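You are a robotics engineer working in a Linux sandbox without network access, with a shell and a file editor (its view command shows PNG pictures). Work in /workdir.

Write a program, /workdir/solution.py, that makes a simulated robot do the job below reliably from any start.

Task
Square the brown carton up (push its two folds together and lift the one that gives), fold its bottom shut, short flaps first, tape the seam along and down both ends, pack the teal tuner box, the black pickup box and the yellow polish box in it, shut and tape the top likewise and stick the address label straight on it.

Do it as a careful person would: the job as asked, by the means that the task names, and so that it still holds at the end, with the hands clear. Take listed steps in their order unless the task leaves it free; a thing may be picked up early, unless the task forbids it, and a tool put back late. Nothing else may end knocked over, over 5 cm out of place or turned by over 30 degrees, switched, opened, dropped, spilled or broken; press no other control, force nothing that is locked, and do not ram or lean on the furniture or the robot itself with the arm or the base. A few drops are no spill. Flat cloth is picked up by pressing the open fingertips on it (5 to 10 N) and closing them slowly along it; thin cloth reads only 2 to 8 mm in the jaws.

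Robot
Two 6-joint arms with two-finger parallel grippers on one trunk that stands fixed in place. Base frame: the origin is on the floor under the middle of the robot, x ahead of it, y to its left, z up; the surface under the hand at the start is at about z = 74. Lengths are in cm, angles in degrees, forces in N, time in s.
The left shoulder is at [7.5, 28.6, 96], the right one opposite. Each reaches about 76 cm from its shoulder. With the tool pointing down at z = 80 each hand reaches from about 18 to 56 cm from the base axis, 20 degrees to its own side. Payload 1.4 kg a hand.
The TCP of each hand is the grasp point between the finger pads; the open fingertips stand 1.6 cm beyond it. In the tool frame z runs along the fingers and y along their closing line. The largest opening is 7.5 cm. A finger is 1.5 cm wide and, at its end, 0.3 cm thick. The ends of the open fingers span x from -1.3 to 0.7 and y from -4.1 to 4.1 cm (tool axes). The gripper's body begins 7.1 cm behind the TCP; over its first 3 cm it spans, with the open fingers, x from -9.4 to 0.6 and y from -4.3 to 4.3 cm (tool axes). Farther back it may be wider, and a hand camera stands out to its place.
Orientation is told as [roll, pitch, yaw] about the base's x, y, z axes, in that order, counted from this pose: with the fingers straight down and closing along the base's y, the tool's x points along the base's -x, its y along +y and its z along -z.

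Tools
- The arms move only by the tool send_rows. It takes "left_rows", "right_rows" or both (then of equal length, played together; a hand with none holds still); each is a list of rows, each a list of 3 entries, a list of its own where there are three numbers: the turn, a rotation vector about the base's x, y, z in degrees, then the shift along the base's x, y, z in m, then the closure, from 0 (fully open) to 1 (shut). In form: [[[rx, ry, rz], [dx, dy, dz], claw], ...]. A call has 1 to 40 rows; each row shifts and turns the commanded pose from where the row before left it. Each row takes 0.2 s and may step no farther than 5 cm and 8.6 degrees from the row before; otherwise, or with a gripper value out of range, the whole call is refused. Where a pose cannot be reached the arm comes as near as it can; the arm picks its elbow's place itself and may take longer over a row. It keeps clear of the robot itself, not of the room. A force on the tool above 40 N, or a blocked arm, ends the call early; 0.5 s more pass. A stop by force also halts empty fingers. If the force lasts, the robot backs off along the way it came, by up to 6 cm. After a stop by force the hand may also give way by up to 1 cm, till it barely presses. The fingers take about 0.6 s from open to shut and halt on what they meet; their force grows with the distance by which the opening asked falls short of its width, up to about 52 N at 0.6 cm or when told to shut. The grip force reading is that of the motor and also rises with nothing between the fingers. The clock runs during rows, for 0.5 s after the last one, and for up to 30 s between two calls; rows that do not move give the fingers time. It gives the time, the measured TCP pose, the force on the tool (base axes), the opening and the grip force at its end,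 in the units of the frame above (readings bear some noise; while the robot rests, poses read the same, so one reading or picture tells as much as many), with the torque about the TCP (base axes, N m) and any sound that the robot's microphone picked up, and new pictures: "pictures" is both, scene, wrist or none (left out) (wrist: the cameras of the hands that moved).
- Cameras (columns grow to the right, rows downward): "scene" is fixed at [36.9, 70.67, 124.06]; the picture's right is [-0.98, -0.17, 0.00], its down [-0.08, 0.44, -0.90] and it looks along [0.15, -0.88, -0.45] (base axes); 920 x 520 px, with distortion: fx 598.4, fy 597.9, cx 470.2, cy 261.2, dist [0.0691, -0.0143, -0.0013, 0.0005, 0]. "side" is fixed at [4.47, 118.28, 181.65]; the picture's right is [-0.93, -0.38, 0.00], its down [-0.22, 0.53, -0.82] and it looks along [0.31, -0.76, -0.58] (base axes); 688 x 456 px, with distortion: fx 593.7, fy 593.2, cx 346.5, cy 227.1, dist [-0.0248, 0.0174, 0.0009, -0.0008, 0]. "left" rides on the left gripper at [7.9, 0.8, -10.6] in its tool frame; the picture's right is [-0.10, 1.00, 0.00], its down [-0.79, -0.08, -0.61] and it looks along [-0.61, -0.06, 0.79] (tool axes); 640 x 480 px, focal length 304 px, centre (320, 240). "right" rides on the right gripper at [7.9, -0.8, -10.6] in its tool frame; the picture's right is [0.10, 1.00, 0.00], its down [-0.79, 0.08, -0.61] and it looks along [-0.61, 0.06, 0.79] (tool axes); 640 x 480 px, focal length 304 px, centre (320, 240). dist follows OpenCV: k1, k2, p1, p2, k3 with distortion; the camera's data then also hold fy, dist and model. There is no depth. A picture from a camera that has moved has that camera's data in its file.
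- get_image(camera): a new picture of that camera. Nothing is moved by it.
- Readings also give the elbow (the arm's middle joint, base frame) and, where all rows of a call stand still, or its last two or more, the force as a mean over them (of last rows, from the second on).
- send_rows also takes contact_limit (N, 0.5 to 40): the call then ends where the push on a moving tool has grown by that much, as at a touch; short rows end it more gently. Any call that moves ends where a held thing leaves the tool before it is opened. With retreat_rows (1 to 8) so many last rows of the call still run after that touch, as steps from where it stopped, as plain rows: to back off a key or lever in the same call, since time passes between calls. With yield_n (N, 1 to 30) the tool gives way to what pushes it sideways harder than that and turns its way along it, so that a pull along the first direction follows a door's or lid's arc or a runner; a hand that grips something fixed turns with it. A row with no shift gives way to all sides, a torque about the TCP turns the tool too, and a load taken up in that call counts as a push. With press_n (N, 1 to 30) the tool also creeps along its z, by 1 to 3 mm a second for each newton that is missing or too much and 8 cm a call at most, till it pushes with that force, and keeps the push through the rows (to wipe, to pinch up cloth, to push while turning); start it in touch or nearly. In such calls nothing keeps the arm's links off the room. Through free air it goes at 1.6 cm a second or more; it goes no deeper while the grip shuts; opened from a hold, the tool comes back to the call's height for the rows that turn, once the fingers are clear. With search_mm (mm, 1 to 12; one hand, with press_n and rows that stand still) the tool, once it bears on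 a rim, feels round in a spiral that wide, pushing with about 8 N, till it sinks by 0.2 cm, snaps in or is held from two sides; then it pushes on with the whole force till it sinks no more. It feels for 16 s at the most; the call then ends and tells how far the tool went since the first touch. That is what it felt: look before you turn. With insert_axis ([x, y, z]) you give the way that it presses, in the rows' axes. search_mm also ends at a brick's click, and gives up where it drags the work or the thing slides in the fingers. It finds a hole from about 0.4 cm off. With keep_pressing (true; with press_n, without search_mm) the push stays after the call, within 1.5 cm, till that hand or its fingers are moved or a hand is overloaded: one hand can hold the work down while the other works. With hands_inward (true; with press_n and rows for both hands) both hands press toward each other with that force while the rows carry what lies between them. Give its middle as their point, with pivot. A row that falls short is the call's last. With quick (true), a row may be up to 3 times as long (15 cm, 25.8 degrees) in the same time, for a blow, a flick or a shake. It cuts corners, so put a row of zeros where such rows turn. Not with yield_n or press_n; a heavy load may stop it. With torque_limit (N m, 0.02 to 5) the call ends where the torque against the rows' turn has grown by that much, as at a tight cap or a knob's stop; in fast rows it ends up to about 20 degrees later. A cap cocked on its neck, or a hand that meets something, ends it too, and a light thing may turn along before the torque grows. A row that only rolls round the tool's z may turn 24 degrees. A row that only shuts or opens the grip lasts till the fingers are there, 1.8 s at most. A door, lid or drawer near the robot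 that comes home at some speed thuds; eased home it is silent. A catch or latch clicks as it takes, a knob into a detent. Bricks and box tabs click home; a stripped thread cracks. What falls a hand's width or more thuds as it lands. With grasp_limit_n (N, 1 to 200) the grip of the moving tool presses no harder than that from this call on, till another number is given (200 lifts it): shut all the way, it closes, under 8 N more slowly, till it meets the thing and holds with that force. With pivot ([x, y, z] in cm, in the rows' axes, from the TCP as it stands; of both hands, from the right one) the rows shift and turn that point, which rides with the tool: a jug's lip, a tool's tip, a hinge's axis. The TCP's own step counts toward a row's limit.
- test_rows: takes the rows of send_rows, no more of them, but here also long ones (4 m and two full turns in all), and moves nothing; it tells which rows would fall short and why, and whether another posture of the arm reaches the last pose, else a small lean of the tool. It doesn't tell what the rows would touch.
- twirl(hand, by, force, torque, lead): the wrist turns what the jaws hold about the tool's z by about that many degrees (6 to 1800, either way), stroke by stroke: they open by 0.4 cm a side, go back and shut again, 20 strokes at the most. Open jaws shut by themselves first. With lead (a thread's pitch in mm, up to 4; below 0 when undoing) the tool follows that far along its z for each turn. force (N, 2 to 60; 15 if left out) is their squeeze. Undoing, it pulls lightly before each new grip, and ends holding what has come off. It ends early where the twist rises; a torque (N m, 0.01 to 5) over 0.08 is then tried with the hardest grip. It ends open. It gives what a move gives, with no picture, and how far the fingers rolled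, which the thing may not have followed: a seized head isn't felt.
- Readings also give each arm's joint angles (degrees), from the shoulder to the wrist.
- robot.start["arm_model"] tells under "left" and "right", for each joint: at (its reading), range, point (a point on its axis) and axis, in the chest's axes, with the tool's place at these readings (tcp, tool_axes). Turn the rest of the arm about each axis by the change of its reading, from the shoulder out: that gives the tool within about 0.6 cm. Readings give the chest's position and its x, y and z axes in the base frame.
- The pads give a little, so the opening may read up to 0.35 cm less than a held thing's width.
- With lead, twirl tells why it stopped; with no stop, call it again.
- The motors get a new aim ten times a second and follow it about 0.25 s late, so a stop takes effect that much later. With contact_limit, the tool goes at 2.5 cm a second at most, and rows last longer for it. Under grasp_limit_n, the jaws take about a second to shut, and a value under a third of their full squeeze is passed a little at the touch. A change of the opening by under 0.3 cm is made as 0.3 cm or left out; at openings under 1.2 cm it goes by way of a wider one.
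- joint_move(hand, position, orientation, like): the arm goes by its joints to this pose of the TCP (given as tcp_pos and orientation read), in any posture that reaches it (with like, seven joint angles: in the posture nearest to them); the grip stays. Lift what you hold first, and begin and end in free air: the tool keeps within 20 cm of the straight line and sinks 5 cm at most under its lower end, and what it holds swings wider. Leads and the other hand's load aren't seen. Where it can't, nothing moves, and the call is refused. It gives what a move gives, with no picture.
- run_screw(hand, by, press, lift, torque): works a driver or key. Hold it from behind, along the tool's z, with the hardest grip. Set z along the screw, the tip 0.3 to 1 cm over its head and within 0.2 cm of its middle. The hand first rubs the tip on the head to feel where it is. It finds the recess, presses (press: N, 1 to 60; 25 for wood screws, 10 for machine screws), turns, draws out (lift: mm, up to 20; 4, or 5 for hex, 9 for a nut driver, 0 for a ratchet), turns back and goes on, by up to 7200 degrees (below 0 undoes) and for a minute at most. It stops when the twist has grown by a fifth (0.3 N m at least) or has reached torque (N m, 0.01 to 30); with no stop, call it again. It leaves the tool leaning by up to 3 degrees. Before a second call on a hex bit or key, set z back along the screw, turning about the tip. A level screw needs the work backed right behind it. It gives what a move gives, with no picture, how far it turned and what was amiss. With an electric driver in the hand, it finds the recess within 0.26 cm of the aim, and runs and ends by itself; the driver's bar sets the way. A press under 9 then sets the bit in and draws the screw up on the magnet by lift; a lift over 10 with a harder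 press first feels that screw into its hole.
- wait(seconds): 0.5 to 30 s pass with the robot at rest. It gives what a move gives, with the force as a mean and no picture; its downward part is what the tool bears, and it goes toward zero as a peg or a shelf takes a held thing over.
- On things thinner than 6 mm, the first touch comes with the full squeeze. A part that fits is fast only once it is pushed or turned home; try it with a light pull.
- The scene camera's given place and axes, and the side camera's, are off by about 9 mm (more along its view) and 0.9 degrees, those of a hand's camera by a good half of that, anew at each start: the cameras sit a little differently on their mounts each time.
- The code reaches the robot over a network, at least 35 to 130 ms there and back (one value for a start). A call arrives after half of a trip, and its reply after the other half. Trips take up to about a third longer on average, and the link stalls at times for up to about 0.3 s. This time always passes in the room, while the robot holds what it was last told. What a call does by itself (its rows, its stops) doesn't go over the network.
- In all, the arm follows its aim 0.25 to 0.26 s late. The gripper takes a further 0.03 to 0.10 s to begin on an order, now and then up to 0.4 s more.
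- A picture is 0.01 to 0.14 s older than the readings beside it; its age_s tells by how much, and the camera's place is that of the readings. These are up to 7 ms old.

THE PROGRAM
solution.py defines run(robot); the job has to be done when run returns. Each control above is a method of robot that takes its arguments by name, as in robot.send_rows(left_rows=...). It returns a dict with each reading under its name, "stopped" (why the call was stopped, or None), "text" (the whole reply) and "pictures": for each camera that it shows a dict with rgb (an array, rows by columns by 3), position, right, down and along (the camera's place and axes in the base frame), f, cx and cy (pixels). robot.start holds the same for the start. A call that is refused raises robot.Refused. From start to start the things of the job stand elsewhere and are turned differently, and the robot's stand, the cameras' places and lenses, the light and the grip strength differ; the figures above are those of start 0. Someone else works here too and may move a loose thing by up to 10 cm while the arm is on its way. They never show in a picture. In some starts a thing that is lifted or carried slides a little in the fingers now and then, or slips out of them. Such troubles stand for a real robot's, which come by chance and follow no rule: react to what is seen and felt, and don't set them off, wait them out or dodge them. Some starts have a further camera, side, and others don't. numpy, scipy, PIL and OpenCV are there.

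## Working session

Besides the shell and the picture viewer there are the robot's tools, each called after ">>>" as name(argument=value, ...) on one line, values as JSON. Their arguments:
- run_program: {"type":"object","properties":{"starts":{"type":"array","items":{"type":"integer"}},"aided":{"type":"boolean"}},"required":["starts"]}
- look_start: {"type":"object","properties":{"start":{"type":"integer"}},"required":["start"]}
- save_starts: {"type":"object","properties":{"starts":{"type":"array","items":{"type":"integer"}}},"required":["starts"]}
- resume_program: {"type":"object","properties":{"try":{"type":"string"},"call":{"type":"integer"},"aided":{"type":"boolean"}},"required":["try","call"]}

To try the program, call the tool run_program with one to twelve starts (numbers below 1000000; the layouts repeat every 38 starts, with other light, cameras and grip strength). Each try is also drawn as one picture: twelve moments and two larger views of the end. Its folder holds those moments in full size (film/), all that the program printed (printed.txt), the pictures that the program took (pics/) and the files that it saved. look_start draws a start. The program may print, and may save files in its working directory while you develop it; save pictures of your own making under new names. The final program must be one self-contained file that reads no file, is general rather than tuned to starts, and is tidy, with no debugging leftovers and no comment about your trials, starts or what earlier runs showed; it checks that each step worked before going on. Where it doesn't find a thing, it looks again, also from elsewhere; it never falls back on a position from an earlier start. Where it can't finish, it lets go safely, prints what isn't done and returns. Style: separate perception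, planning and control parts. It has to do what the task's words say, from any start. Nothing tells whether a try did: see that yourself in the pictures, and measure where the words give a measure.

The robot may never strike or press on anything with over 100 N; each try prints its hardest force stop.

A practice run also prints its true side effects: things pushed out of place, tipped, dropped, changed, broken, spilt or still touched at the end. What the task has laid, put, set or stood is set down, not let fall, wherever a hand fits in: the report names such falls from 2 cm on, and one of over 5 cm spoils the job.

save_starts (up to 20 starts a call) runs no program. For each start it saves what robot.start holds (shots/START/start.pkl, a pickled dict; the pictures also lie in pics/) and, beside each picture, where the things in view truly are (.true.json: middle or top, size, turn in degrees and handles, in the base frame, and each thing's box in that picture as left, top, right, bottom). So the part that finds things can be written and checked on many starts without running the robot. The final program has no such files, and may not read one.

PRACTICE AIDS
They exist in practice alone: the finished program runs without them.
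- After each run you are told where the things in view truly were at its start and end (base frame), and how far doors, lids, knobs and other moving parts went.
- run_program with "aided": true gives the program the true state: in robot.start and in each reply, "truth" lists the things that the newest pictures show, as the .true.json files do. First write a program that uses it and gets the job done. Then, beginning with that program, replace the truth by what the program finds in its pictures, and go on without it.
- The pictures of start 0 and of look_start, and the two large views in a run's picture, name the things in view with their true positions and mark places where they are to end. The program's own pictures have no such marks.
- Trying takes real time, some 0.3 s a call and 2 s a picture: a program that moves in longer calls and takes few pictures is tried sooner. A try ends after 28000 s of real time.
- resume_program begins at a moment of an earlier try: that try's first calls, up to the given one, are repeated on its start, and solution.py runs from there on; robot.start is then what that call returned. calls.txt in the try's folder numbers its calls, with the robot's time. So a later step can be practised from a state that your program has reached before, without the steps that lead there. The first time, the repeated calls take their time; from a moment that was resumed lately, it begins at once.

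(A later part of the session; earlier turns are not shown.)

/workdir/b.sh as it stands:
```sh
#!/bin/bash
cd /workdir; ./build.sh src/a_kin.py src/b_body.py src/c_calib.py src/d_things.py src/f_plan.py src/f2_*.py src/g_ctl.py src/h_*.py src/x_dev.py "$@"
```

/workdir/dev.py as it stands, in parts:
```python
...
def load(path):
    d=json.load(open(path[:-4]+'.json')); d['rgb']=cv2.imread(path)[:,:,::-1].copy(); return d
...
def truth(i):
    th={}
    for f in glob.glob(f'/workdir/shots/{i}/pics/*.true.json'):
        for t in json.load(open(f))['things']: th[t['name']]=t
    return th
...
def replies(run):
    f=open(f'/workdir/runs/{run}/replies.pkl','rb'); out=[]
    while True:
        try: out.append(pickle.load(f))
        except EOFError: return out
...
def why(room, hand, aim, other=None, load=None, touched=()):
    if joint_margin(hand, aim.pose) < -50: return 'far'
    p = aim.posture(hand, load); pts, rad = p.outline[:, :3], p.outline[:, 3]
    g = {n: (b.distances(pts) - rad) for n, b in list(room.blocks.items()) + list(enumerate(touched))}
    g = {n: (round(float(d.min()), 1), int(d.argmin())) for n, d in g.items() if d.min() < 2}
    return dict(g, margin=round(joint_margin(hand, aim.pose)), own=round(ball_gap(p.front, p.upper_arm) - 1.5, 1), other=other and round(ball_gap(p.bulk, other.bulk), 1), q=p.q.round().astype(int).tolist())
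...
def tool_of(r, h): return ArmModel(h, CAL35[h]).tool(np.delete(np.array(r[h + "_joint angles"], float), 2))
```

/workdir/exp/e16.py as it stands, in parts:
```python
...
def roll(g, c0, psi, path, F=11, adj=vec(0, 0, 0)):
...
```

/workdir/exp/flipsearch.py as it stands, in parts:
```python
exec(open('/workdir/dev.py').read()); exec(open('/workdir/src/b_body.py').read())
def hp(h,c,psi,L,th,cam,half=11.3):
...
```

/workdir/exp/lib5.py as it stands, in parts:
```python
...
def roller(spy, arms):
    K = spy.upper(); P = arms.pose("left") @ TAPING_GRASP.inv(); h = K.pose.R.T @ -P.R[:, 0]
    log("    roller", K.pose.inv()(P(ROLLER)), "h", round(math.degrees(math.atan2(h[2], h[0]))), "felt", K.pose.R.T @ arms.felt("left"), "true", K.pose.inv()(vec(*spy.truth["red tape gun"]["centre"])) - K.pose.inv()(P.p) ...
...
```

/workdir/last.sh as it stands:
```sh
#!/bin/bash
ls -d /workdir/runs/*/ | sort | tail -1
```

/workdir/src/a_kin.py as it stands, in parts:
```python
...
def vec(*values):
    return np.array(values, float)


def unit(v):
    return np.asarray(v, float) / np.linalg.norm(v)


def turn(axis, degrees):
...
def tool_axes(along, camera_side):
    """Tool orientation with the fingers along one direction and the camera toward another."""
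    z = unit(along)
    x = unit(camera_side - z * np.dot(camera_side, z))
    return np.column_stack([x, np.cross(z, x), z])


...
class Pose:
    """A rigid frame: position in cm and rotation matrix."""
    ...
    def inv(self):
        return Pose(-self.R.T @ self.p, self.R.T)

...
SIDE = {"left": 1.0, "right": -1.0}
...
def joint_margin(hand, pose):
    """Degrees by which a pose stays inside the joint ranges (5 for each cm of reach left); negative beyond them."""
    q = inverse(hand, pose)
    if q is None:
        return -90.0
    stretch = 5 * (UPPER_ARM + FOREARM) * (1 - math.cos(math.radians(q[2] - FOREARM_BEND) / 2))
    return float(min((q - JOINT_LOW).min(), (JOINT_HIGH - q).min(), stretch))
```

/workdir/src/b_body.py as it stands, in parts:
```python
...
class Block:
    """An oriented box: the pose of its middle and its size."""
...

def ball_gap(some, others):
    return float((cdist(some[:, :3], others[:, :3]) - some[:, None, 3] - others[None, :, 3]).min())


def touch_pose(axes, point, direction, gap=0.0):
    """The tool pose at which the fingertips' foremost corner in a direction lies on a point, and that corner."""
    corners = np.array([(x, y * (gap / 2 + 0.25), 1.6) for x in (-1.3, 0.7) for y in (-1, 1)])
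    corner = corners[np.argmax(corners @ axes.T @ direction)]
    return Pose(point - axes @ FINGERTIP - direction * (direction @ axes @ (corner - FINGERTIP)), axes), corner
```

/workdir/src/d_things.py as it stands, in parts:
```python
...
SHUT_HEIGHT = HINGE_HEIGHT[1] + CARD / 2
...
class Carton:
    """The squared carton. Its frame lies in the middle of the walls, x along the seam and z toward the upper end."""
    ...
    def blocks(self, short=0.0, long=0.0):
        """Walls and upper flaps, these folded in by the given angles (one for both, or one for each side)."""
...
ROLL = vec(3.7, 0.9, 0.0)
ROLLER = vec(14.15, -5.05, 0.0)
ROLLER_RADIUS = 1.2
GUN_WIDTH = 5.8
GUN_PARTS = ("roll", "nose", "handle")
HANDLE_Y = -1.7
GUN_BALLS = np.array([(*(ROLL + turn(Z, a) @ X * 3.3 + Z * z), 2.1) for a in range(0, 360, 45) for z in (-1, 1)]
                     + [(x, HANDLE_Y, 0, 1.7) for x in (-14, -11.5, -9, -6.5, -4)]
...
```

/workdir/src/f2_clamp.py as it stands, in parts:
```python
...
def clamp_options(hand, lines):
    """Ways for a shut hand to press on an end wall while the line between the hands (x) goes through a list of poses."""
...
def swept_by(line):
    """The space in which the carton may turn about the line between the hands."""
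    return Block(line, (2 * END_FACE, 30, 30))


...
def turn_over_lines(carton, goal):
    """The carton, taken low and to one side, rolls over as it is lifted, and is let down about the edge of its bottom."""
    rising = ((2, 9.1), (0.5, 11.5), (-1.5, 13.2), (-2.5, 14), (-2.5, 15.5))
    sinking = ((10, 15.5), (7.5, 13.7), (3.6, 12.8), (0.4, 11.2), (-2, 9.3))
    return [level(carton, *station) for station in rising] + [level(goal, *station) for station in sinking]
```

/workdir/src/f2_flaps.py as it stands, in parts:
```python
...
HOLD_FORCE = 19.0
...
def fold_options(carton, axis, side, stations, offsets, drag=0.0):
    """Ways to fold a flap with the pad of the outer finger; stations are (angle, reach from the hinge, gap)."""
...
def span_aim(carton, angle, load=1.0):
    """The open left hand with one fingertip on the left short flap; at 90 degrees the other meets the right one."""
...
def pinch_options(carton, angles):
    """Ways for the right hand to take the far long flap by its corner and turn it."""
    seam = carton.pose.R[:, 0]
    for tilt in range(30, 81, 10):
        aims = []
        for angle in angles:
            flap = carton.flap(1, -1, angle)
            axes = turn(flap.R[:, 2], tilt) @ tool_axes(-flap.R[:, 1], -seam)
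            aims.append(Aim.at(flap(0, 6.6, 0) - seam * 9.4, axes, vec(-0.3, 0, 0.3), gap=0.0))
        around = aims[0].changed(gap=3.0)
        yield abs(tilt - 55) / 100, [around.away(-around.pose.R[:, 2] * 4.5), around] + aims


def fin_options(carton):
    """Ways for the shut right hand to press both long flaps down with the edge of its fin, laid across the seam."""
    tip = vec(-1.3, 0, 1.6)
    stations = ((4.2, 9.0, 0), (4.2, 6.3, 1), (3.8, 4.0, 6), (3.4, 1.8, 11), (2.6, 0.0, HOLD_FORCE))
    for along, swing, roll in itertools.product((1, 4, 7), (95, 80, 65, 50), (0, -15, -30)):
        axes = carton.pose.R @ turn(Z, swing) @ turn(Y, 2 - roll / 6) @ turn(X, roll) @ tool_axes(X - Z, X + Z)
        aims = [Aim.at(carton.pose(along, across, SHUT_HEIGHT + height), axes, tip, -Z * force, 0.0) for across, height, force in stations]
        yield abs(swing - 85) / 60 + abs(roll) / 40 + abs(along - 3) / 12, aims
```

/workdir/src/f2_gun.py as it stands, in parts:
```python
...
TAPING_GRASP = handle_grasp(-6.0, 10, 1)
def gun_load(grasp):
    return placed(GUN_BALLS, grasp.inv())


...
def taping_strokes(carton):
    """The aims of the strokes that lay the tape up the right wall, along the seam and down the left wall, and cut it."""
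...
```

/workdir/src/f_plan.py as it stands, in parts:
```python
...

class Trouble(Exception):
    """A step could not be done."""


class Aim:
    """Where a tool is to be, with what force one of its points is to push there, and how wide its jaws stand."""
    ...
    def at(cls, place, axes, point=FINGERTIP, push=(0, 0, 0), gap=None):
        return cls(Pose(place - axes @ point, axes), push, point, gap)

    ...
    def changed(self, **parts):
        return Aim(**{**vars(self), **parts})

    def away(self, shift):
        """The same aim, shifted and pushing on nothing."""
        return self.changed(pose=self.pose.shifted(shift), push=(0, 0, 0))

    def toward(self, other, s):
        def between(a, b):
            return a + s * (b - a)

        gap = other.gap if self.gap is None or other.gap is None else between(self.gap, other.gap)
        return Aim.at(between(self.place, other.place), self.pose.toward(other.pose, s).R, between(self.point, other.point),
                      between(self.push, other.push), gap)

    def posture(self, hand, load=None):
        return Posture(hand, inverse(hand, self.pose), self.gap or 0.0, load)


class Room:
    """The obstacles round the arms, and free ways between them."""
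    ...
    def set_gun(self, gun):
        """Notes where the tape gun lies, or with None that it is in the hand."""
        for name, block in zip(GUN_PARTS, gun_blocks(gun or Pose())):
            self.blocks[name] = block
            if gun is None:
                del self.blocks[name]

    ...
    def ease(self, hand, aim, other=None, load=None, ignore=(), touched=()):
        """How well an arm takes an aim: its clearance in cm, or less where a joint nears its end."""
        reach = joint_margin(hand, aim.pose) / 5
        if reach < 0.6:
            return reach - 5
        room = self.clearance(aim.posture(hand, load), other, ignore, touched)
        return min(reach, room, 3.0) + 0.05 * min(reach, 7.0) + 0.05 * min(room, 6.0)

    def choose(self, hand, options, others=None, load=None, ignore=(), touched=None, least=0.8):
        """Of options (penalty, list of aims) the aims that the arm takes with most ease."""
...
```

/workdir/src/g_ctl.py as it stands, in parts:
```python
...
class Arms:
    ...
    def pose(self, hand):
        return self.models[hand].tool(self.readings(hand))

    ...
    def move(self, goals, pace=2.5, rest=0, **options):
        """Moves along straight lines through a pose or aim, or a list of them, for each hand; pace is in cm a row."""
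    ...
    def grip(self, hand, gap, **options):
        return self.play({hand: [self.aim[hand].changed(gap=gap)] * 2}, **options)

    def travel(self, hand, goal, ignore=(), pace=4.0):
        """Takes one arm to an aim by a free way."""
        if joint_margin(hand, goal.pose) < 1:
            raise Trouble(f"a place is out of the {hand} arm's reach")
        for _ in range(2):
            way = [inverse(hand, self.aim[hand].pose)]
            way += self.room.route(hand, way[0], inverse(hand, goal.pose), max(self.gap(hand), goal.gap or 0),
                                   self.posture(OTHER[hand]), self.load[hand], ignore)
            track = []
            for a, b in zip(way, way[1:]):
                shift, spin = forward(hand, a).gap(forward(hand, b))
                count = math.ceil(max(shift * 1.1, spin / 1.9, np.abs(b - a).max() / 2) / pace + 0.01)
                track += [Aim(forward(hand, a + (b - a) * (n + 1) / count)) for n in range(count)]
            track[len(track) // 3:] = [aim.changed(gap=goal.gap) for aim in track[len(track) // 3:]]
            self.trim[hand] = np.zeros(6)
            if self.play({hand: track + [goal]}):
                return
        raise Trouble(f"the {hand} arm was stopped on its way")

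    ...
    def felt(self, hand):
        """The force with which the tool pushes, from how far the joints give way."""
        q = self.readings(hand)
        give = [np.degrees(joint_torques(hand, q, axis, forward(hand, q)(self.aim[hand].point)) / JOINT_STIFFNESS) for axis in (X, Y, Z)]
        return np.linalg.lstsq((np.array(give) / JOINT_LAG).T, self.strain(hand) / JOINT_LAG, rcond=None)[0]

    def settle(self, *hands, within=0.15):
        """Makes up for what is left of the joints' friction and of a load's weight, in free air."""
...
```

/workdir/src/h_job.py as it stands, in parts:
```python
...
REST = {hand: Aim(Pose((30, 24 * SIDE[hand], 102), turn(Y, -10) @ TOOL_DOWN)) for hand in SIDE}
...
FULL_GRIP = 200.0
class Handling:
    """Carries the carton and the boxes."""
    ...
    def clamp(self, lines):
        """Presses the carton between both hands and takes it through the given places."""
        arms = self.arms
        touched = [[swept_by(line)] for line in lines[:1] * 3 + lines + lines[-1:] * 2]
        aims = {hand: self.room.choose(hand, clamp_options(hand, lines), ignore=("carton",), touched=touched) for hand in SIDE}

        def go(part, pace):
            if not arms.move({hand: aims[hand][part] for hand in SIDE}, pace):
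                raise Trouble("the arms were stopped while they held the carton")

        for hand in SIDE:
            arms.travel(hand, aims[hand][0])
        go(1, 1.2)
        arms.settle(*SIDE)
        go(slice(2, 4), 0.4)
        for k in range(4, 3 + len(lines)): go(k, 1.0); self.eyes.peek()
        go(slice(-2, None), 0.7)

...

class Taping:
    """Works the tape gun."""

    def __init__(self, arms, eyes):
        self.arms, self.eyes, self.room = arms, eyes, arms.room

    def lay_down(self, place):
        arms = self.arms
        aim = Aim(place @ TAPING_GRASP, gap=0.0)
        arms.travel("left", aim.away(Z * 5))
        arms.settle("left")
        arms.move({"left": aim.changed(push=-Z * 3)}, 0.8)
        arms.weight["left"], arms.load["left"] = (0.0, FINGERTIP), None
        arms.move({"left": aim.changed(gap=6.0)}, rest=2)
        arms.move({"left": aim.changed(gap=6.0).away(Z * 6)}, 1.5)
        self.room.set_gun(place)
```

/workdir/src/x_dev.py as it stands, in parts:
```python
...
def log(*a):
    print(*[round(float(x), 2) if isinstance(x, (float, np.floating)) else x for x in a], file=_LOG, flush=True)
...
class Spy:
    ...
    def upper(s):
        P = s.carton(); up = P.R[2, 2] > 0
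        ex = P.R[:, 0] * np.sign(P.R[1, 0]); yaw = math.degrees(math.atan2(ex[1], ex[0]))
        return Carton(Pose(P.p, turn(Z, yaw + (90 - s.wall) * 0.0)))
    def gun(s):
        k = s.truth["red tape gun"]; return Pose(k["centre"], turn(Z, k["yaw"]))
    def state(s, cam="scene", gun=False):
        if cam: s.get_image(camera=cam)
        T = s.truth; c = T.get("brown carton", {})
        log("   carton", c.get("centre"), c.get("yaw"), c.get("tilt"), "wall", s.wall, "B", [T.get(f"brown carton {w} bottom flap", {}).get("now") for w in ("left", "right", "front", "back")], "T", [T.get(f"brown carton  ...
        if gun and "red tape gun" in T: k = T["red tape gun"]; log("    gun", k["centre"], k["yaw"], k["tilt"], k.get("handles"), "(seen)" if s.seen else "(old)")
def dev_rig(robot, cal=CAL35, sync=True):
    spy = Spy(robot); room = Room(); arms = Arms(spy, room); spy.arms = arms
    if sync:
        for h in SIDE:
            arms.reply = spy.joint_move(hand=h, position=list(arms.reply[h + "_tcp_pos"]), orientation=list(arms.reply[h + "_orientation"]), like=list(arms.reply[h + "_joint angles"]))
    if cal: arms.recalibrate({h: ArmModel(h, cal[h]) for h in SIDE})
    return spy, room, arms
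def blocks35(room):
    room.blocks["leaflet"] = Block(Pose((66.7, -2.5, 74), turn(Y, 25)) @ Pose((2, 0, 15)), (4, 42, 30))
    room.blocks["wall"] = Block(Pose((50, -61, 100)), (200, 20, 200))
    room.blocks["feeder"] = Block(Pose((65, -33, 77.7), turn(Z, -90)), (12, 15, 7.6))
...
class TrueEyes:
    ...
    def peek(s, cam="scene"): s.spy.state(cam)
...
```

>>> resume_program(try="runs/063_start35", call=266, aided=true)

```text
start 35: the program ran to its end; ended at 490 s after 82 calls; force stops 0; side effects: none; picture: runs/064_start35/film.png
truly, at the start (base frame, cm): brown carton middle [46.5, 5.5, 74.2], turned -90.0 degrees; teal tuner box middle [42.6, -37.8, 76.0], turned 83.0 degrees; brown carton inside top [42.0, 5.5, 82.3], turned -90.0 degrees; black pickup box middle [34.5, -32.0, 75.7], turned -90.0 degrees; yellow polish box middle [48.4, -27.3, 75.7], turned 3.0 degrees; address label middle [63.5, -33.0, 81.5], turned -90.0 degrees; brown carton front bottom flap middle [37.4, 5.5, 74.2], turned to 0.0 degrees (shut 90.0, open 0.0); brown carton left bottom flap middle [37.8, 8.5, 74.8], turned to 0.0 degrees (shut 90.0, open 0.0); brown carton back bottom flap middle [37.4, -10.5, 75.1], turned to 0.0 degrees (shut 90.0, open 0.0); brown carton left wall middle [46.5, 8.5, 74.8], turned to 2.0 degrees (shut 90.0, open 0.0); brown carton back wall middle [46.5, -10.5, 75.1], turned to 178.0 degrees (shut 90.0, open 0.0); brown carton back top flap middle [55.6, -10.5, 75.1], turned to 0.0 degrees (shut 90.0, open 0.0); brown carton left top flap middle [55.2, 8.5, 74.8], turned to 0.0 degrees (shut 90.0, open 0.0); brown carton front top flap middle [55.6, 5.5, 74.2], turned to 0.0 degrees (shut 90.0, open 0.0); red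 tape gun middle [48.9, 27.2, 76.9], turned 5.0 degrees; label feeder middle [66.1, -33.0, 77.7], turned -90.0 degrees
truly, at the end (base frame, cm): brown carton middle [47.0, -2.6, 79.2], turned -139.0 degrees; teal tuner box middle [41.9, 8.3, 76.7], turned -145.0 degrees; brown carton inside top [41.7, 3.6, 74.8], turned -139.0 degrees; black pickup box middle [47.0, 2.3, 76.5], turned 40.0 degrees; yellow polish box middle [44.5, 1.8, 79.8], turned 40.0 degrees; address label middle [63.5, -33.0, 81.5], turned -90.0 degrees; brown carton front top flap middle [47.0, -2.6, 88.4], turned to -0.1 degrees (shut 90.0, open 0.0); brown carton back top flap middle [36.3, 9.7, 88.4], turned to 1.2 degrees (shut 90.0, open 0.0); brown carton left top flap middle [50.1, 10.8, 88.0], turned to 1.0 degrees (shut 90.0, open 0.0); brown carton right top flap middle [33.2, -3.7, 88.0], turned to -0.0 degrees (shut 90.0, open 0.0); brown carton back wall middle [36.3, 9.8, 79.2], turned to 90.4 degrees (shut 90.0, open 0.0); brown carton left wall middle [50.1, 10.9, 79.2], turned to 89.6 degrees (shut 90.0, open 0.0); brown carton right wall middle [33.2, -3.7, 79.2], turned to 89.6 degrees (shut 90.0, open 0.0); brown carton front bottom flap middle [44.4, 0.5, 74.2], turned to 90.0 degrees (shut 90.0, open 0.0); brown carton left bottom flap middle [47.1, 8.2, 74.5], turned to 89.7 degrees (shut 90.0, open 0.0); brown carton back bottom flap middle [38.9, 6.7, 74.2], turned to 90.0 degrees (shut 90.0, open 0.0)
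truly, parts that move: brown carton front bottom flap turns from 90 (shut) to 0 (open) degrees: 0 at the start, 0 to 90 on the way, 90 at the end; brown carton left bottom flap turns from 90 (shut) to 0 (open) degrees: 0 at the start, 0 to 90 on the way, 89.7 at the end; brown carton back bottom flap turns from 90 (shut) to 0 (open) degrees: 0 at the start, 0 to 90.3 on the way, 90 at the end; brown carton left wall turns from 90 (shut) to 0 (open) degrees: 2 at the start, 2 to 89.6 on the way, 89.6 at the end; brown carton back wall turns from 90 (shut) to 0 (open) degrees: 178 at the start, 90.4 to 178 on the way, 90.4 at the end; brown carton back top flap turns from 90 (shut) to 0 (open) degrees: 0 at the start, 0 to 1.7 on the way, 1.2 at the end; brown carton left top flap turns from 90 (shut) to 0 (open) degrees: 0 at the start, 0 to 1 on the way, 1 at the end; brown carton front top flap turns from 90 (shut) to 0 (open) degrees: 0 at the start, -0.1 to 0 on the way, -0.1 at the end
```

```bash
cd /workdir; sed -i "s/063_start35/064_start35/; s/14<=n<=32/8<=n<=28/" /tmp/s.py 2>/dev/null; cat > /tmp/s.py <<'E'
exec(open('/workdir/dev.py').read())
R=replies('064_start35')
for k,(n,r,T) in enumerate(R):
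    if 8<=n<=27:
        B=T["brown carton back wall"]; F=T["brown carton"]
        mid=(vec(*B['centre'])+F['centre'])/2; ey=unit(vec(*F['centre'])-B['centre']); ez=unit(B['axis']); ez=unit(ez-ey*(ez@ey)); K=Pose(mid,np.column_stack([np.cross(ey,ez),ey,ez])); u=K.R.T@Z
        print(n,'rot',round(math.degrees(math.atan2(u[1],u[2]))),mid, *[ (h, K.inv()(tool_of(r,h)(0.7,0,1.6)).round(1).tolist()) for h in SIDE])
E
python3 /tmp/s.py | tr -d "()',"; grep "^pack\|^felt\|^in carton\|^carton at\|^     \[" runs/064*/log.txt | cut -c1-150; R=$(./last.sh); ls $R/pics | grep "right.png" | tr '\n' ' '; tail -1 $R/calls.txt
```

```text
8 rot 0 [42.5 -0.9 87.1] left [12.0 1.6 -3.9] right [-12.1 2.1 -4.2]
9 rot 0 [42.5 -0.9 87.1] left [12.0 1.7 -4.1] right [-12.2 2.2 -4.2]
10 rot 0 [42.7  -0.95 87.25] left [11.0 1.8 -4.4] right [-11.4 1.9 -4.2]
11 rot 15 [44.15 -3.15 88.85] left [11.0 2.0 -4.2] right [-11.4 2.0 -4.2]
13 rot 32 [45.65 -5.4  89.6 ] left [11.1 1.9 -4.1] right [-11.4 1.9 -4.1]
15 rot 155 [44.   -3.1  83.15] left [11.0 2.2 -4.2] right [-11.4 1.8 -4.4]
17 rot 158 [43.85 -3.1  84.3 ] left [11.1 2.4 -4.7] right [-11.4 1.9 -4.5]
19 rot 98 [40.1  3.6 85. ] left [12.8 6.4 -2.7] right [-7.4 1.0 -11.3]
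21 rot 150 [37.95  7.4  82.65] left [11.1 2.2 -4.5] right [-11.4 2.0 -4.3]
23 rot 161 [39.75  5.15 81.7 ] left [11.0 2.3 -4.5] right [-11.4 1.9 -4.5]
25 rot 173 [41.1  3.4 80.3] left [10.9 2.3 -4.7] right [-11.5 1.7 -4.4]
27 rot 180 [41.85  2.45 79.2 ] left [10.9 3.0 -4.6] right [-11.4 1.9 -4.4]
carton at [42.41 -1.01 87.1 ] 33.9
carton at [41.93  2.42 79.2 ] 38.9
pack teal tuner box grasp [0.  0.  0.9] [ 0.34  0.   -0.94] 1.53 1.24 [  0.  -20.  -98.1]
felt [-0.23  0.88  7.3 ] (array([-0.03, -0.07, -0.04]), 0)
in carton [ 3.24  3.26 -2.5 ] {'name': 'teal tuner box', 'centre': [42.4, 7.0, 76.7], 'size': [11.0, 5.5, 4.0], 'yaw': -145.1, 'tilt': 0, 'foot_top_z'
pack black pickup box grasp [0.   0.   0.65] [ 0.34  0.   -0.94] 0.98 1.36 [  0.  -20.  -91.1]
felt [-0.71  0.9  11.19] (array([ 0.15, -0.09,  0.02]), 0)
in carton [ 3.45 -3.97 -2.8 ] {'name': 'black pickup box', 'centre': [47.1, 1.5, 76.4], 'size': [11.5, 5.0, 3.5], 'yaw': 38.9, 'tilt': 0, 'foot_top_z'
pack yellow polish box grasp [0.   0.   0.65] [ 0.17  0.   -0.98] 1.09 1.3 [  0.  -10.   -2.1]
felt [0.   0.02 0.93] (array([-0.15,  0.09, -0.05]), 0)
in carton [ 1.05 -2.8   0.6 ] {'name': 'yellow polish box', 'centre': [44.5, 0.9, 79.8], 'size': [8.5, 4.0, 3.5], 'yaw': 38.9, 'tilt': 4, 'foot_top_z'
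carton at [41.62  2.73 79.2 ] 39.9
322_right.png 352_right.png 359_right.png 365_right.png 368_right.png 370_right.png 377_right.png 381_right.png 384_right.png 386_right.png 395_right.png 398_right.png 401_right.png 403_right.png 348 489.6 s get_image
```

```bash
cd /workdir
cat >> src/f2_flaps.py <<'E'


def plan_short_flaps(room, carton):
    """The aims with which the left and the right hand fold the short flaps in."""
    stations = {"left": [(angle, 6.4, 4.0) for angle in (0, 20, 40, 60, 75, 75, 75)],
                "right": [(0, 6.6, 3.8), (20, 6.6, 3.8), (40, 6.6, 3.8), (60, 6.4, 3.8), (78, 6.1, 3.8), (90, 5.3, 1.5), (102, 4.6, 1.5)]}
    touched = {hand: [carton.blocks(max(20, angle)) for angle, _, _ in some[:1] * 2 + some] for hand, some in stations.items()}
    left = room.choose("left", fold_options(carton, 0, 1, stations["left"], [2.5]), ignore=CARTON, touched=touched["left"])
    others = [aim.posture("left") for aim in left[:-1] + [span_aim(carton, 92)]]
    right = room.choose("right", fold_options(carton, 0, -1, stations["right"], [2.5, 1.5, 3.5]), others, ignore=CARTON, touched=touched["right"])
    return left, right


def plan_far_flap(room, carton, left):
    """The right hand's aims round the far long flap: near it, about it, and holding it at rising angles."""
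    angles = (0, 18, 35, 50, 66)
    touched = [carton.blocks(92, (0, angle))[:-1] for angle in (0, 0) + angles]
    return room.choose("right", pinch_options(carton, angles), [left] * 5 + [None] * 2, ignore=CARTON, touched=touched)


def plan_near_flap(room, carton, right):
    """The left hand's aims that push the near long flap down; right holds the far flap at its last two angles."""
    stations = [(angle, reach, 4.5) for angle, reach in ((0, 6.9), (12, 7.0), (24, 7.0), (38, 7.0), (56, 6.8), (74, 6.5), (91, 6.2))]
    touched = [carton.blocks(92, (max(20, angle), 66 if angle < 50 else 46)) for angle, _, _ in stations[:1] * 2 + stations]
    others = [right[-1].posture("right")] * 6 + [right[-2].posture("right")] * 3
    return room.choose("left", fold_options(carton, 1, 1, stations, [-3]), others, ignore=CARTON, touched=touched)
E
sed -i 's/^class Trouble(Exception):/CARTON = ("carton",)\n\n\nclass Trouble(Exception):/' src/f_plan.py
python3 - <<'E'
s=open('/workdir/src/h_job.py').read()
s=s.replace('ignore=("carton",)','ignore=CARTON')
a=s.index("class Taping:")
s=s[:a]+'''class Folding:
    """Folds the four flaps of the carton's upper end in and holds them down."""

    def __init__(self, arms, eyes):
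        self.arms, self.eyes, self.room = arms, eyes, arms.room

    def short_flaps(self):
        """Folds both short flaps; the open left hand is left holding them with a fingertip on each."""
        arms, carton = self.arms, self.eyes.carton()
        left, right = plan_short_flaps(self.room, carton)
        arms.travel("left", left[0])
        arms.travel("right", right[0])
        arms.move({"left": left[1], "right": right[1]})
        arms.settle(*SIDE)
        arms.move({"left": left[2:], "right": right[2:]}, 1.0); self.eyes.peek()
        arms.move({"left": [left[5].away(0), left[4].away(0), left[3].away(Z), span_aim(carton, 28, 0)]}, 1.2)
        arms.settle("left"); self.eyes.peek()
        arms.move({"left": [span_aim(carton, *station) for station in ((45, 0.2), (60, 0.5), (76, 0.9), (93, 1.0))]}, 1.0)
        seam = carton.pose.R[:, 0]
        arms.move({"left": arms.aim["left"].changed(push=-Z * 6, point=vec(0.7, 0, 1.6)),
                   "right": [right[7].away(shift) for shift in (0, Z * 2 - seam * 2, Z * 9 - seam * 6)]}, 1.5)

    def long_flaps(self):
        """Bends the far long flap over the short ones and then the near one; both stay about half shut."""
        arms, carton = self.arms, self.eyes.carton()
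        far = plan_far_flap(self.room, carton, arms.posture("left"))
        arms.travel("right", far[0])
        arms.move({"right": far[1]}, 1.2)
        arms.settle("right")
        arms.grip("right", 0.0, grasp_limit_n=FULL_GRIP)
        arms.move({"right": far[3:5]}, 1.0)
        arms.withdraw("left", 12)
        arms.move({"right": far[5:]}, 1.0)
        carton = self.eyes.carton()
        near = plan_near_flap(self.room, carton, far)
        arms.travel("left", near[0])
        arms.move({"left": near[1]}, 1.2)
        arms.settle("left")
        yielding = [far[6]] * 4 + [far[5], far[5].toward(far[4], 0.3), far[5].toward(far[4], 0.7)]
        against = [aim.changed(push=-other.push * vec(0.9, 0.9, 0) - Z * 6 * (k < 5)) for k, (aim, other) in enumerate(zip(yielding, near[2:]))]
        arms.move({"left": near[2:], "right": against}, 0.8); self.eyes.peek()
        arms.move({"left": [aim.away(0) for aim in near[7:4:-1]] + [near[5].away(Z * 4 + carton.pose.R[:, 1] * 2)]}, 1.5)
        arms.grip("right", 3.0)
        arms.withdraw("right", 5)

    def hold_down(self):
        """Presses both long flaps flat with the right hand and leaves it there."""
        arms, carton = self.arms, self.eyes.carton(above=12)
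        arms.travel("left", REST["left"])
        aims = self.room.choose("right", fin_options(carton, self.room), arms.posture("left"), ignore=CARTON); log("fin", self.room.last_ease, carton.pose.inv()(aims[-1].place), carton.pose.R.T @ aims[-1].pose.R[:, 2])
        arms.travel("right", aims[0])
        arms.settle("right")
        arms.move({"right": aims[1:]}, 0.8)


'''+s[a:]
s+='''
    def pick_up(self):
        arms, gun = self.arms, self.eyes.gun()
        aim = Aim(gun @ TAPING_GRASP, gap=6.0)
        arms.travel("left", aim.away(Z * 6))
        arms.move({"left": aim}, 1.5)
        arms.settle("left")
        arms.grip("left", 0.0, grasp_limit_n=FULL_GRIP)
        self.room.set_gun(None)
        arms.load["left"], arms.weight["left"] = gun_load(TAPING_GRASP), (GUN_WEIGHT, TAPING_GRASP.inv()(GUN_MIDDLE))
        arms.move({"left": arms.aim["left"].away(Z * 7)}, 1.2)

    def stroke(self, aims, pace=0.7):
        """Rolls the gun through some aims; returns how often the tape was heard to come off the roll."""
        self.arms.move({"left": aims}, pace); self.eyes.peek(None); log("   heard", self.arms.reply.get("heard"), self.eyes.roller())
        return str(self.arms.reply.get("heard")).count("rip")

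    def tape(self, carton):
        arms, strokes = self.arms, taping_strokes(carton)
        arms.travel("left", strokes["near"][0])
        arms.move({"left": strokes["near"][1]}, 1.0)
        arms.settle("left")
        for name in ("start", "up", "over"):
            self.stroke(strokes[name])
        hold = arms.aim["right"]
        aside = self.room.choose("right", aside_options(carton, hold), [aim.posture("left", arms.load["left"]) for aim in strokes["over"][-1:] * 2 + strokes["along"] + strokes["down"][-1:] + strokes["cut"][1:2]], ignore=CARTON, least=-5); log("aside", self.room.last_ease)
        arms.move({"right": aside[:3]}, 1.0)
        for name in ("along", "down", "cut"):
            self.stroke(strokes[name])
        arms.move({"right": arms.aim["right"].away(Z * 6), "left": arms.aim["left"].away(Z * 8)}, 1.5)
'''
open('/workdir/src/h_job.py','w').write(s)
s=open('/workdir/src/g_ctl.py').read()
s=s.replace('''    def travel(self''','''    def withdraw(self, hand, distance):
        """Draws a hand back along its fingers."""
        aim = self.aim[hand]
        return self.move({hand: aim.away(-aim.pose.R[:, 2] * distance)}, 2.0)

    def travel(self''')
open('/workdir/src/g_ctl.py','w').write(s)
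s=open('/workdir/src/d_things.py').read()
s=s.replace("GUN_WIDTH = 5.8\n",'GUN_WIDTH = 5.8\nGUN_WEIGHT = 3.0\nGUN_MIDDLE = vec(0.5, -1.0, 0.0)\n')
open('/workdir/src/d_things.py','w').write(s)
E
cat exp/e30.py | cut -c1-220; cat /tmp/scan1.py | cut -c1-220; grep -h "heard" runs/062*/log.txt | head -3 | cut -c1-200
```

```text
def run(robot):
    spy, room, arms = dev_rig(robot); blocks35(room); set_gun(room, None)
    arms.opening["left"] = 0; arms.recalibrate(arms.models)
    arms.load["left"] = gun_load(TAPING_GRASP); arms.weight["left"] = (3.0, TAPING_GRASP.inv()(0.5, -1, 0))
    spy.state(); K = spy.upper(); room.blocks["carton"] = K.hull(above=5.5)
    T = taping_aims(K); Lp = [t.posture("left", arms.load["left"]) for t in T]
    H = room.choose("right", fin_options(K), Lp[7], ignore=("carton",)); show(room, "right", H, K)
    side = H[-1].changed(pose=H[-1].pose.shifted(-K.pose.R[:, 1] * 8), push=-Z * 12)
    for k, t in enumerate(T): log(k, why(room, "left", t, (H[-1] if k <= 7 else side).posture("right"), arms.load["left"]))
    arms.move({"right": H[-2:]}, pace=0.8); spy.state(); log("R tip in K", spy.upper().pose.inv()(arms.pose("right")(-1.3, 0, 1.6)), "felt", K.pose.R.T @ arms.felt("right"))
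    arms.travel("left", T[0]); roller(spy, arms); arms.settle("left"); spy.state(); roller(spy, arms)
    for k, t in enumerate(T[1:], 1):
        arms.move({"left": t}, pace=0.7); log("station", k); spy.state("scene" if k in (2, 4, 6, 7, 10, 14, 16) else None); roller(spy, arms)
        if k == 7:
            arms.move({"right": [H[-1].away(Z * 0.6), side.away(Z * 0.6), side]}, pace=1.2); spy.state(); spy.state("right")
    arms.move({"left": T[-1].away(K.pose.R[:, 0] * 4)}, pace=0.7); spy.state(); spy.state("side"); roller(spy, arms)
exec(open('/workdir/dev.py').read())
import time
ld=gun_load(TAPING_GRASP)
z=float(sys.argv[1])
for x in (34,38,42,46,50):
  for y in (-2,2,6):
    out=[]
    for hd in (20,28,36,44):
        room=Room(); K=Carton(Pose((x,y,z),turn(Z,hd))); S=taping_strokes(K)
        first=[a for n in ('near','start','up','over') for a in S[n]]; rest=[a for n in ('along','down','cut') for a in S[n]]
        eL=min(room.ease('left',a,None,ld) for a in first+rest)
        if eL<0: out.append(f"L{eL:5.1f}      "); continue
        Lp=[a.posture('left',ld) for a in first[1:8:2]+first[-1:]]
        best=max((min(room.ease('right',aims[-1],p) for p in Lp),k) for k,(pen,aims) in enumerate(fin_options(K)))
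        out.append(f"L{eL:4.1f} R{best[0]:4.1f}/{best[1]:2d}")
    print(z,x,y,' | '.join(out),flush=True)
     ['heard: rip']
     ['heard: rip']
     ['heard: rip']
```

```bash
cd /workdir; python3 - <<'E'
s=open('/workdir/src/f2_flaps.py').read()
a=s.index("def fin_options"); b=s.index("def plan_short_flaps")
s=s[:a]+'''def fin_options(carton):
    """Ways for the shut right hand to press both long flaps down with the edge of its fin, laid across the seam,
    and later to press beside the seam."""
    tip = vec(-1.3, 0, 1.6)
    stations = ((4.2, 9.0, 0), (4.2, 6.3, 1), (3.8, 4.0, 6), (3.4, 1.8, 11), (2.6, 0.0, HOLD_FORCE),
                (2.6, 1.5, 0), (-5.0, 1.5, 0), (-5.0, 0.0, HOLD_FORCE - 2))
    for along, swing, roll in itertools.product((1, 4, 7), (95, 80, 65, 50), (0, -15, -30)):
        axes = carton.pose.R @ turn(Z, swing) @ turn(Y, 2 - roll / 6) @ turn(X, roll) @ tool_axes(X - Z, X + Z)
        aims = [Aim.at(carton.pose(along, across, SHUT_HEIGHT + height), axes, tip, -Z * force, 0.0) for across, height, force in stations]
        yield abs(swing - 85) / 60 + abs(roll) / 40 + abs(along - 3) / 12, aims


'''+s[b:]
open('/workdir/src/f2_flaps.py','w').write(s)
s=open('/workdir/src/f2_gun.py').read()
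s+='''

def plan_hold(room, carton):
    """The right hand's aims that hold the flaps down, clear of the left hand's strokes with the gun."""
    strokes = taping_strokes(carton)
    if min(joint_margin("left", aim.pose) for aims in strokes.values() for aim in aims) < 3:
        raise Trouble("the carton stands where it cannot be taped")
    early, late = (Sweep([aim.posture("left", gun_load(TAPING_GRASP)) for name in names for aim in strokes[name]])
                   for names in (("near", "up", "over"), ("along", "down", "cut")))
    return room.choose("right", fin_options(carton), [None] * 4 + [early] * 3 + [late], ignore=CARTON, least=0.0)
'''
open('/workdir/src/f2_gun.py','w').write(s)
s=open('/workdir/src/b_body.py').read()
s=s.replace('''def ball_gap(''','''class Sweep:
    """The space that an arm fills in several postures."""

    def __init__(self, postures):
        self.bulk = np.vstack([posture.bulk for posture in postures])


def ball_gap(''')
a=s.index("def touch_pose"); s=s[:a].rstrip()+"\n"
open('/workdir/src/b_body.py','w').write(s)
s=open('/workdir/src/h_job.py').read()
s=s.replace('''aims = self.room.choose("right", fin_options(carton, self.room), arms.posture("left"), ignore=CARTON); log("fin", self.room.last_ease, carton.pose.inv()(aims[-1].place)''','''aims = plan_hold(self.room, carton); log("fin", self.room.last_ease, carton.pose.inv()(aims[-1].place)''')
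s=s.replace('''        arms.move({"right": aims[1:]}, 0.8)
''','''        arms.move({"right": aims[1:5]}, 0.8)
        return aims[5:]
''')
a=s.index('        hold = arms.aim["right"]'); b=s.index('        for name in ("along", "down", "cut")')
s=s[:a]+'        arms.move({"right": aside}, 1.0)\n'+s[b:]
s=s.replace("def tape(self, carton):","def tape(self, carton, aside):")
open('/workdir/src/h_job.py','w').write(s)
s=open('/workdir/src/x_dev.py').read()
s+='''    def gun(s):
        s.spy.state(gun=True); g = s.spy.gun(); s.room.set_gun(g); return g
    def roller(s):
        K = s.spy.upper(); P = s.arms.pose("left") @ TAPING_GRASP.inv()
        return K.pose.inv()(P(ROLLER)), "felt", K.pose.R.T @ s.arms.felt("left")
'''
open('/workdir/src/x_dev.py','w').write(s)
E
cat > exp/e34.py <<'E'
PARK = Pose((37, 27, 76.9), turn(Z, 47)) @ Pose(-ROLL)
def run(robot):
    spy, room, arms = dev_rig(robot); blocks35(room); eyes = TrueEyes(spy, arms); room.set_gun(PARK)
    spy.truth["red tape gun"].update(centre=[35.6, 24.2, 76.9], yaw=46.9)
    H, F, T = Handling(arms, eyes), Folding(arms, eyes), Taping(arms, eyes)
    F.short_flaps(); F.long_flaps(); aside = F.hold_down()
    K = eyes.carton(above=5.5); T.pick_up(); T.tape(K, aside); spy.state(); spy.state("side"); spy.state("right"); T.lay_down(PARK); spy.state()
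E
./b.sh exp/e34.py; python3 mock.py runs/064_start35 2>&1 | tail -5; grep -v "^#\|carton \[" /tmp/mock/log.txt | cut -c1-200
```

```text
    return room.choose("right", pinch_options(carton, angles), [left] * 5 + [None] * 2, ignore=CARTON, touched=touched)
           ~~~~~~~~~~~^^^^^^^^^^^^^^^^^^^^^^^^^^^^^^^^^^^^^^^^^^^^^^^^^^^^^^^^^^^^^^^^^^^^^^^^^^^^^^^^^^^^^^^^^^^^^^^^^
  File "/workdir/solution.py", line 589, in choose
    raise Trouble(f"the {hand} hand has no room to work")
<run_path>.Trouble: the right hand has no room to work
carton at [41.62  2.73 79.2 ] 39.9
carton at [41.62  2.73 79.2 ] 39.9
```

```bash
cd /workdir; cat > /tmp/s.py <<'E'
exec(open('/workdir/dev.py').read())
room=Room()
for K in (Carton(Pose((41.6,2.7,79.27),turn(Z,40))),):
  left=span_aim(K,93).posture('left'); angles=(0,18,35,50,66)
  for pen,A in pinch_options(K,angles):
    print(round(pen,2),[round(room.ease('right',a,o,None,(),K.blocks(92,(0,an))[:-1]),1) for a,an,o in zip(A,(0,0)+angles,[left]*5+[None]*2)])
    k=int(np.argmin([room.ease('right',a,o,None,(),K.blocks(92,(0,an))[:-1]) for a,an,o in zip(A,(0,0)+angles,[left]*5+[None]*2)]))
    print('    ',k,why(room,'right',A[k],left if k<5 else None,None,K.blocks(92,(0,((0,0)+angles)[k]))[:-1]))
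E
python3 /tmp/s.py
```

```text
0.25 [3.6, 2.9, 3.5, 0.7, 0.0, 0.3, 0.1]
     4 {'margin': 52, 'own': 15.7, 'other': -0.3, 'q': [52, 15, 116, 21, 126, -7]}
0.15 [3.6, 3.4, 3.6, 1.9, 1.9, 0.3, 0.1]
     6 {5: (-0.1, 169), 'margin': 23, 'own': 16.5, 'other': None, 'q': [65, 28, 130, -21, 155, -30]}
0.05 [3.7, 3.5, 3.6, 2.9, 3.0, 0.4, 0.2]
     6 {'shelf': (1.2, 315), 5: (-0.1, 131), 'margin': 30, 'own': 16.6, 'other': None, 'q': [64, 28, 141, -49, 148, -45]}
0.05 [3.6, 3.5, 3.6, 3.4, 3.4, 0.7, 0.0]
     6 {'shelf': (0.2, 315), 5: (-0.2, 131), 'margin': 16, 'own': 17.2, 'other': None, 'q': [63, 31, 149, -72, 139, -55]}
0.15 [3.4, 3.5, 3.5, 3.4, 3.4, 2.5, -5.5]
     6 {'shelf': (-1.4, 313), 5: (1.3, 131), 'margin': -3, 'own': 15.4, 'other': None, 'q': [60, 36, 155, -91, 128, -61]}
0.25 [1.5, 3.3, 3.3, 2.8, 1.3, -6.2, -8.8]
     6 {'shelf': (-3.2, 313), 2: (1.9, 67), 3: (1.9, 67), 'margin': -19, 'own': 13.1, 'other': None, 'q': [56, 43, 159, -107, 115, -64]}
```

```bash
cd /workdir; python3 - <<'E'
s=open('/workdir/src/f2_flaps.py').read()
s=s.replace("angles = (0, 18, 35, 50, 66)\n    touched = [carton.blocks(92, (0, angle))[:-1]","angles = (0, 18, 35, 50, 63)\n    touched = [carton.blocks(92, (-8, angle))[:-1]")
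s=s.replace("66 if angle < 50 else 46","63 if angle < 50 else 46").replace("range(30, 81, 10)","range(30, 81, 5)")
s=s.replace("[left] * 5 + [None] * 2, ignore=CARTON, touched=touched)","[left] * 5 + [None] * 2, ignore=CARTON, touched=touched, least=0.3)")
open('/workdir/src/f2_flaps.py','w').write(s)
E
cat > /tmp/scan3.py <<'E'
exec(open('/workdir/dev.py').read())
def tr(room,f):
    try: r=f(); return r, f"{room.last_ease:4.1f}"
    except Trouble as e: return None, "  --"
def scan(x,y,h,foot=None,ly=-2.5):
    room=Room(); out=[]
    if foot: room.blocks["leaflet"] = Block(Pose((foot, ly, 74), turn(Y, 25)) @ Pose((2, 0, 13.3)), (4, 42, 26.5))
    for z in (87.2,79.27):
        K=Carton(Pose((x,y,z),turn(Z,h)))
        s,a=tr(room,lambda:plan_short_flaps(room,K)); f,b=tr(room,lambda:plan_far_flap(room,K,span_aim(K,93).posture('left')))
        c="  .."
        if f: _,c=tr(room,lambda:plan_near_flap(room,K,f))
        _,d=tr(room,lambda:plan_hold(room,K))
        e=min(room.ease('left',aim,None,gun_load(TAPING_GRASP)) for A in taping_strokes(K).values() for aim in A)
        out.append(f"S{a} F{b} N{c} H{d} T{e:4.1f}")
    L=turn_over_lines(K.pose,K.pose)
    out.append('flip'+''.join(tr(room,lambda:room.choose(hand,clamp_options(hand,L),touched=[[swept_by(l)] for l in L[:1]*3+L+L[-1:]*2]))[1] for hand in SIDE))
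    print(x,y,h,foot or '',' | '.join(out),flush=True)
if __name__=='__main__':
  for a in eval(sys.argv[1]): scan(*a)
E
(python3 /tmp/scan3.py "[(x,y,h) for x in (38,41) for y in (-1,3) for h in (33,39,45)]" > /tmp/o1 &  python3 /tmp/scan3.py "[(x,y,h) for x in (44,47) for y in (-1,3) for h in (33,39,45)]" > /tmp/o2; wait); cat /tmp/o1 /tmp/o2
```

```text
38 -1 33  S 1.2 F 2.3 N 2.8 H 1.6 T 3.5 | S 1.2 F  -- N  .. H 1.7 T-0.6 | flip 2.3  --
38 -1 39  S 1.3 F 1.9 N 2.6 H 0.9 T 2.9 | S 1.3 F  -- N  .. H 1.3 T 0.5 | flip 3.1 1.2
38 -1 45  S 1.4 F 1.5 N 2.7 H 0.7 T 3.1 | S 1.3 F 0.3 N 1.3 H 1.0 T 2.0 | flip 3.2  --
38 3 33  S 1.2 F 2.9 N 2.8 H 1.6 T 3.5 | S 1.2 F  -- N  .. H 1.7 T-0.6 | flip 2.3  --
38 3 39  S 1.3 F 2.9 N 2.8 H 1.5 T 3.5 | S 1.3 F  -- N  .. H 1.6 T 0.4 | flip 2.2 1.2
38 3 45  S 1.3 F 2.5 N 3.0 H 0.9 T 3.1 | S 1.3 F  -- N  .. H 0.9 T 2.0 | flip 3.2 2.2
41 -1 33  S 1.3 F 2.9 N 2.8 H 1.5 T 2.9 | S 1.3 F  -- N  .. H 1.6 T 2.0 | flip 2.3 1.4
41 -1 39  S 1.3 F 2.2 N 3.0 H 0.9 T 3.6 | S 1.3 F  -- N  .. H 0.9 T 3.4 | flip 2.3 2.2
41 -1 45  S 1.4 F 1.9 N 2.7 H 0.7 T 3.6 | S 1.4 F 0.3 N 1.0 H 0.7 T 3.5 | flip 3.0 1.9
41 3 33  S 1.2 F 3.2 N 2.9 H 1.5 T 2.6 | S 1.2 F  -- N  .. H 1.7 T 1.9 | flip 1.7 2.0
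41 3 39  S 1.3 F 3.0 N 2.9 H 0.9 T 3.5 | S 1.3 F  -- N  .. H 1.5 T 3.4 | flip 2.3 2.3
41 3 45  S 1.4 F 2.9 N 3.0 H 0.6 T 3.6 | S 1.4 F 0.4 N 1.9 H 0.9 T 3.4 | flip 3.1 2.5
44 -1 33  S 1.3 F 3.0 N 2.9 H  -- T-23.0 | S 1.3 F 0.8 N 1.9 H 1.5 T 2.6 | flip  -- 2.3
44 -1 39  S 1.4 F 2.9 N 2.8 H 0.6 T 3.3 | S 1.4 F 0.5 N 1.9 H 0.9 T 3.5 | flip 2.3 2.4
44 -1 45  S 1.4 F 2.7 N 3.0 H  -- T 3.6 | S 1.4 F 0.4 N 1.1 H 0.4 T 3.5 | flip 2.8 2.5
44 3 33  S 1.3 F 3.3 N 2.9 H  -- T-23.0 | S 1.3 F 1.0 N 2.1 H 1.5 T 2.3 | flip  -- 2.2
44 3 39  S 1.3 F 3.2 N 2.9 H 0.6 T 2.9 | S 1.3 F 0.7 N 1.9 H 0.8 T 3.4 | flip 2.3 2.9
44 3 45  S 1.4 F 3.0 N 3.1 H  -- T 3.6 | S 1.4 F 0.6 N 1.9 H 0.7 T 3.4 | flip 2.3 3.1
47 -1 33  S 1.3 F 3.2 N 2.8 H  -- T-23.0 | S 1.3 F 0.9 N 2.1 H  -- T-23.0 | flip  -- 3.0
47 -1 39  S 1.4 F 3.0 N 2.9 H  -- T-4.9 | S 1.4 F 0.9 N 1.9 H 0.7 T 3.0 | flip 2.2 3.1
47 -1 45  S 1.4 F 3.0 N 3.2 H  -- T 3.5 | S 1.4 F 0.9 N 2.2 H  -- T 3.5 | flip 2.2 3.3
47 3 33  S 1.3 F 3.3 N 2.8 H  -- T-23.0 | S 1.3 F 1.0 N 2.1 H  -- T-23.0 | flip  -- 3.2
47 3 39  S 1.4 F 3.3 N 2.9 H  -- T-23.0 | S 1.4 F 0.9 N 1.9 H 0.6 T 2.6 | flip 0.8 3.1
47 3 45  S 1.4 F 3.3 N 2.9 H  -- T 3.4 | S 1.4 F 0.9 N 1.9 H  -- T 3.5 | flip 2.3 3.4
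```

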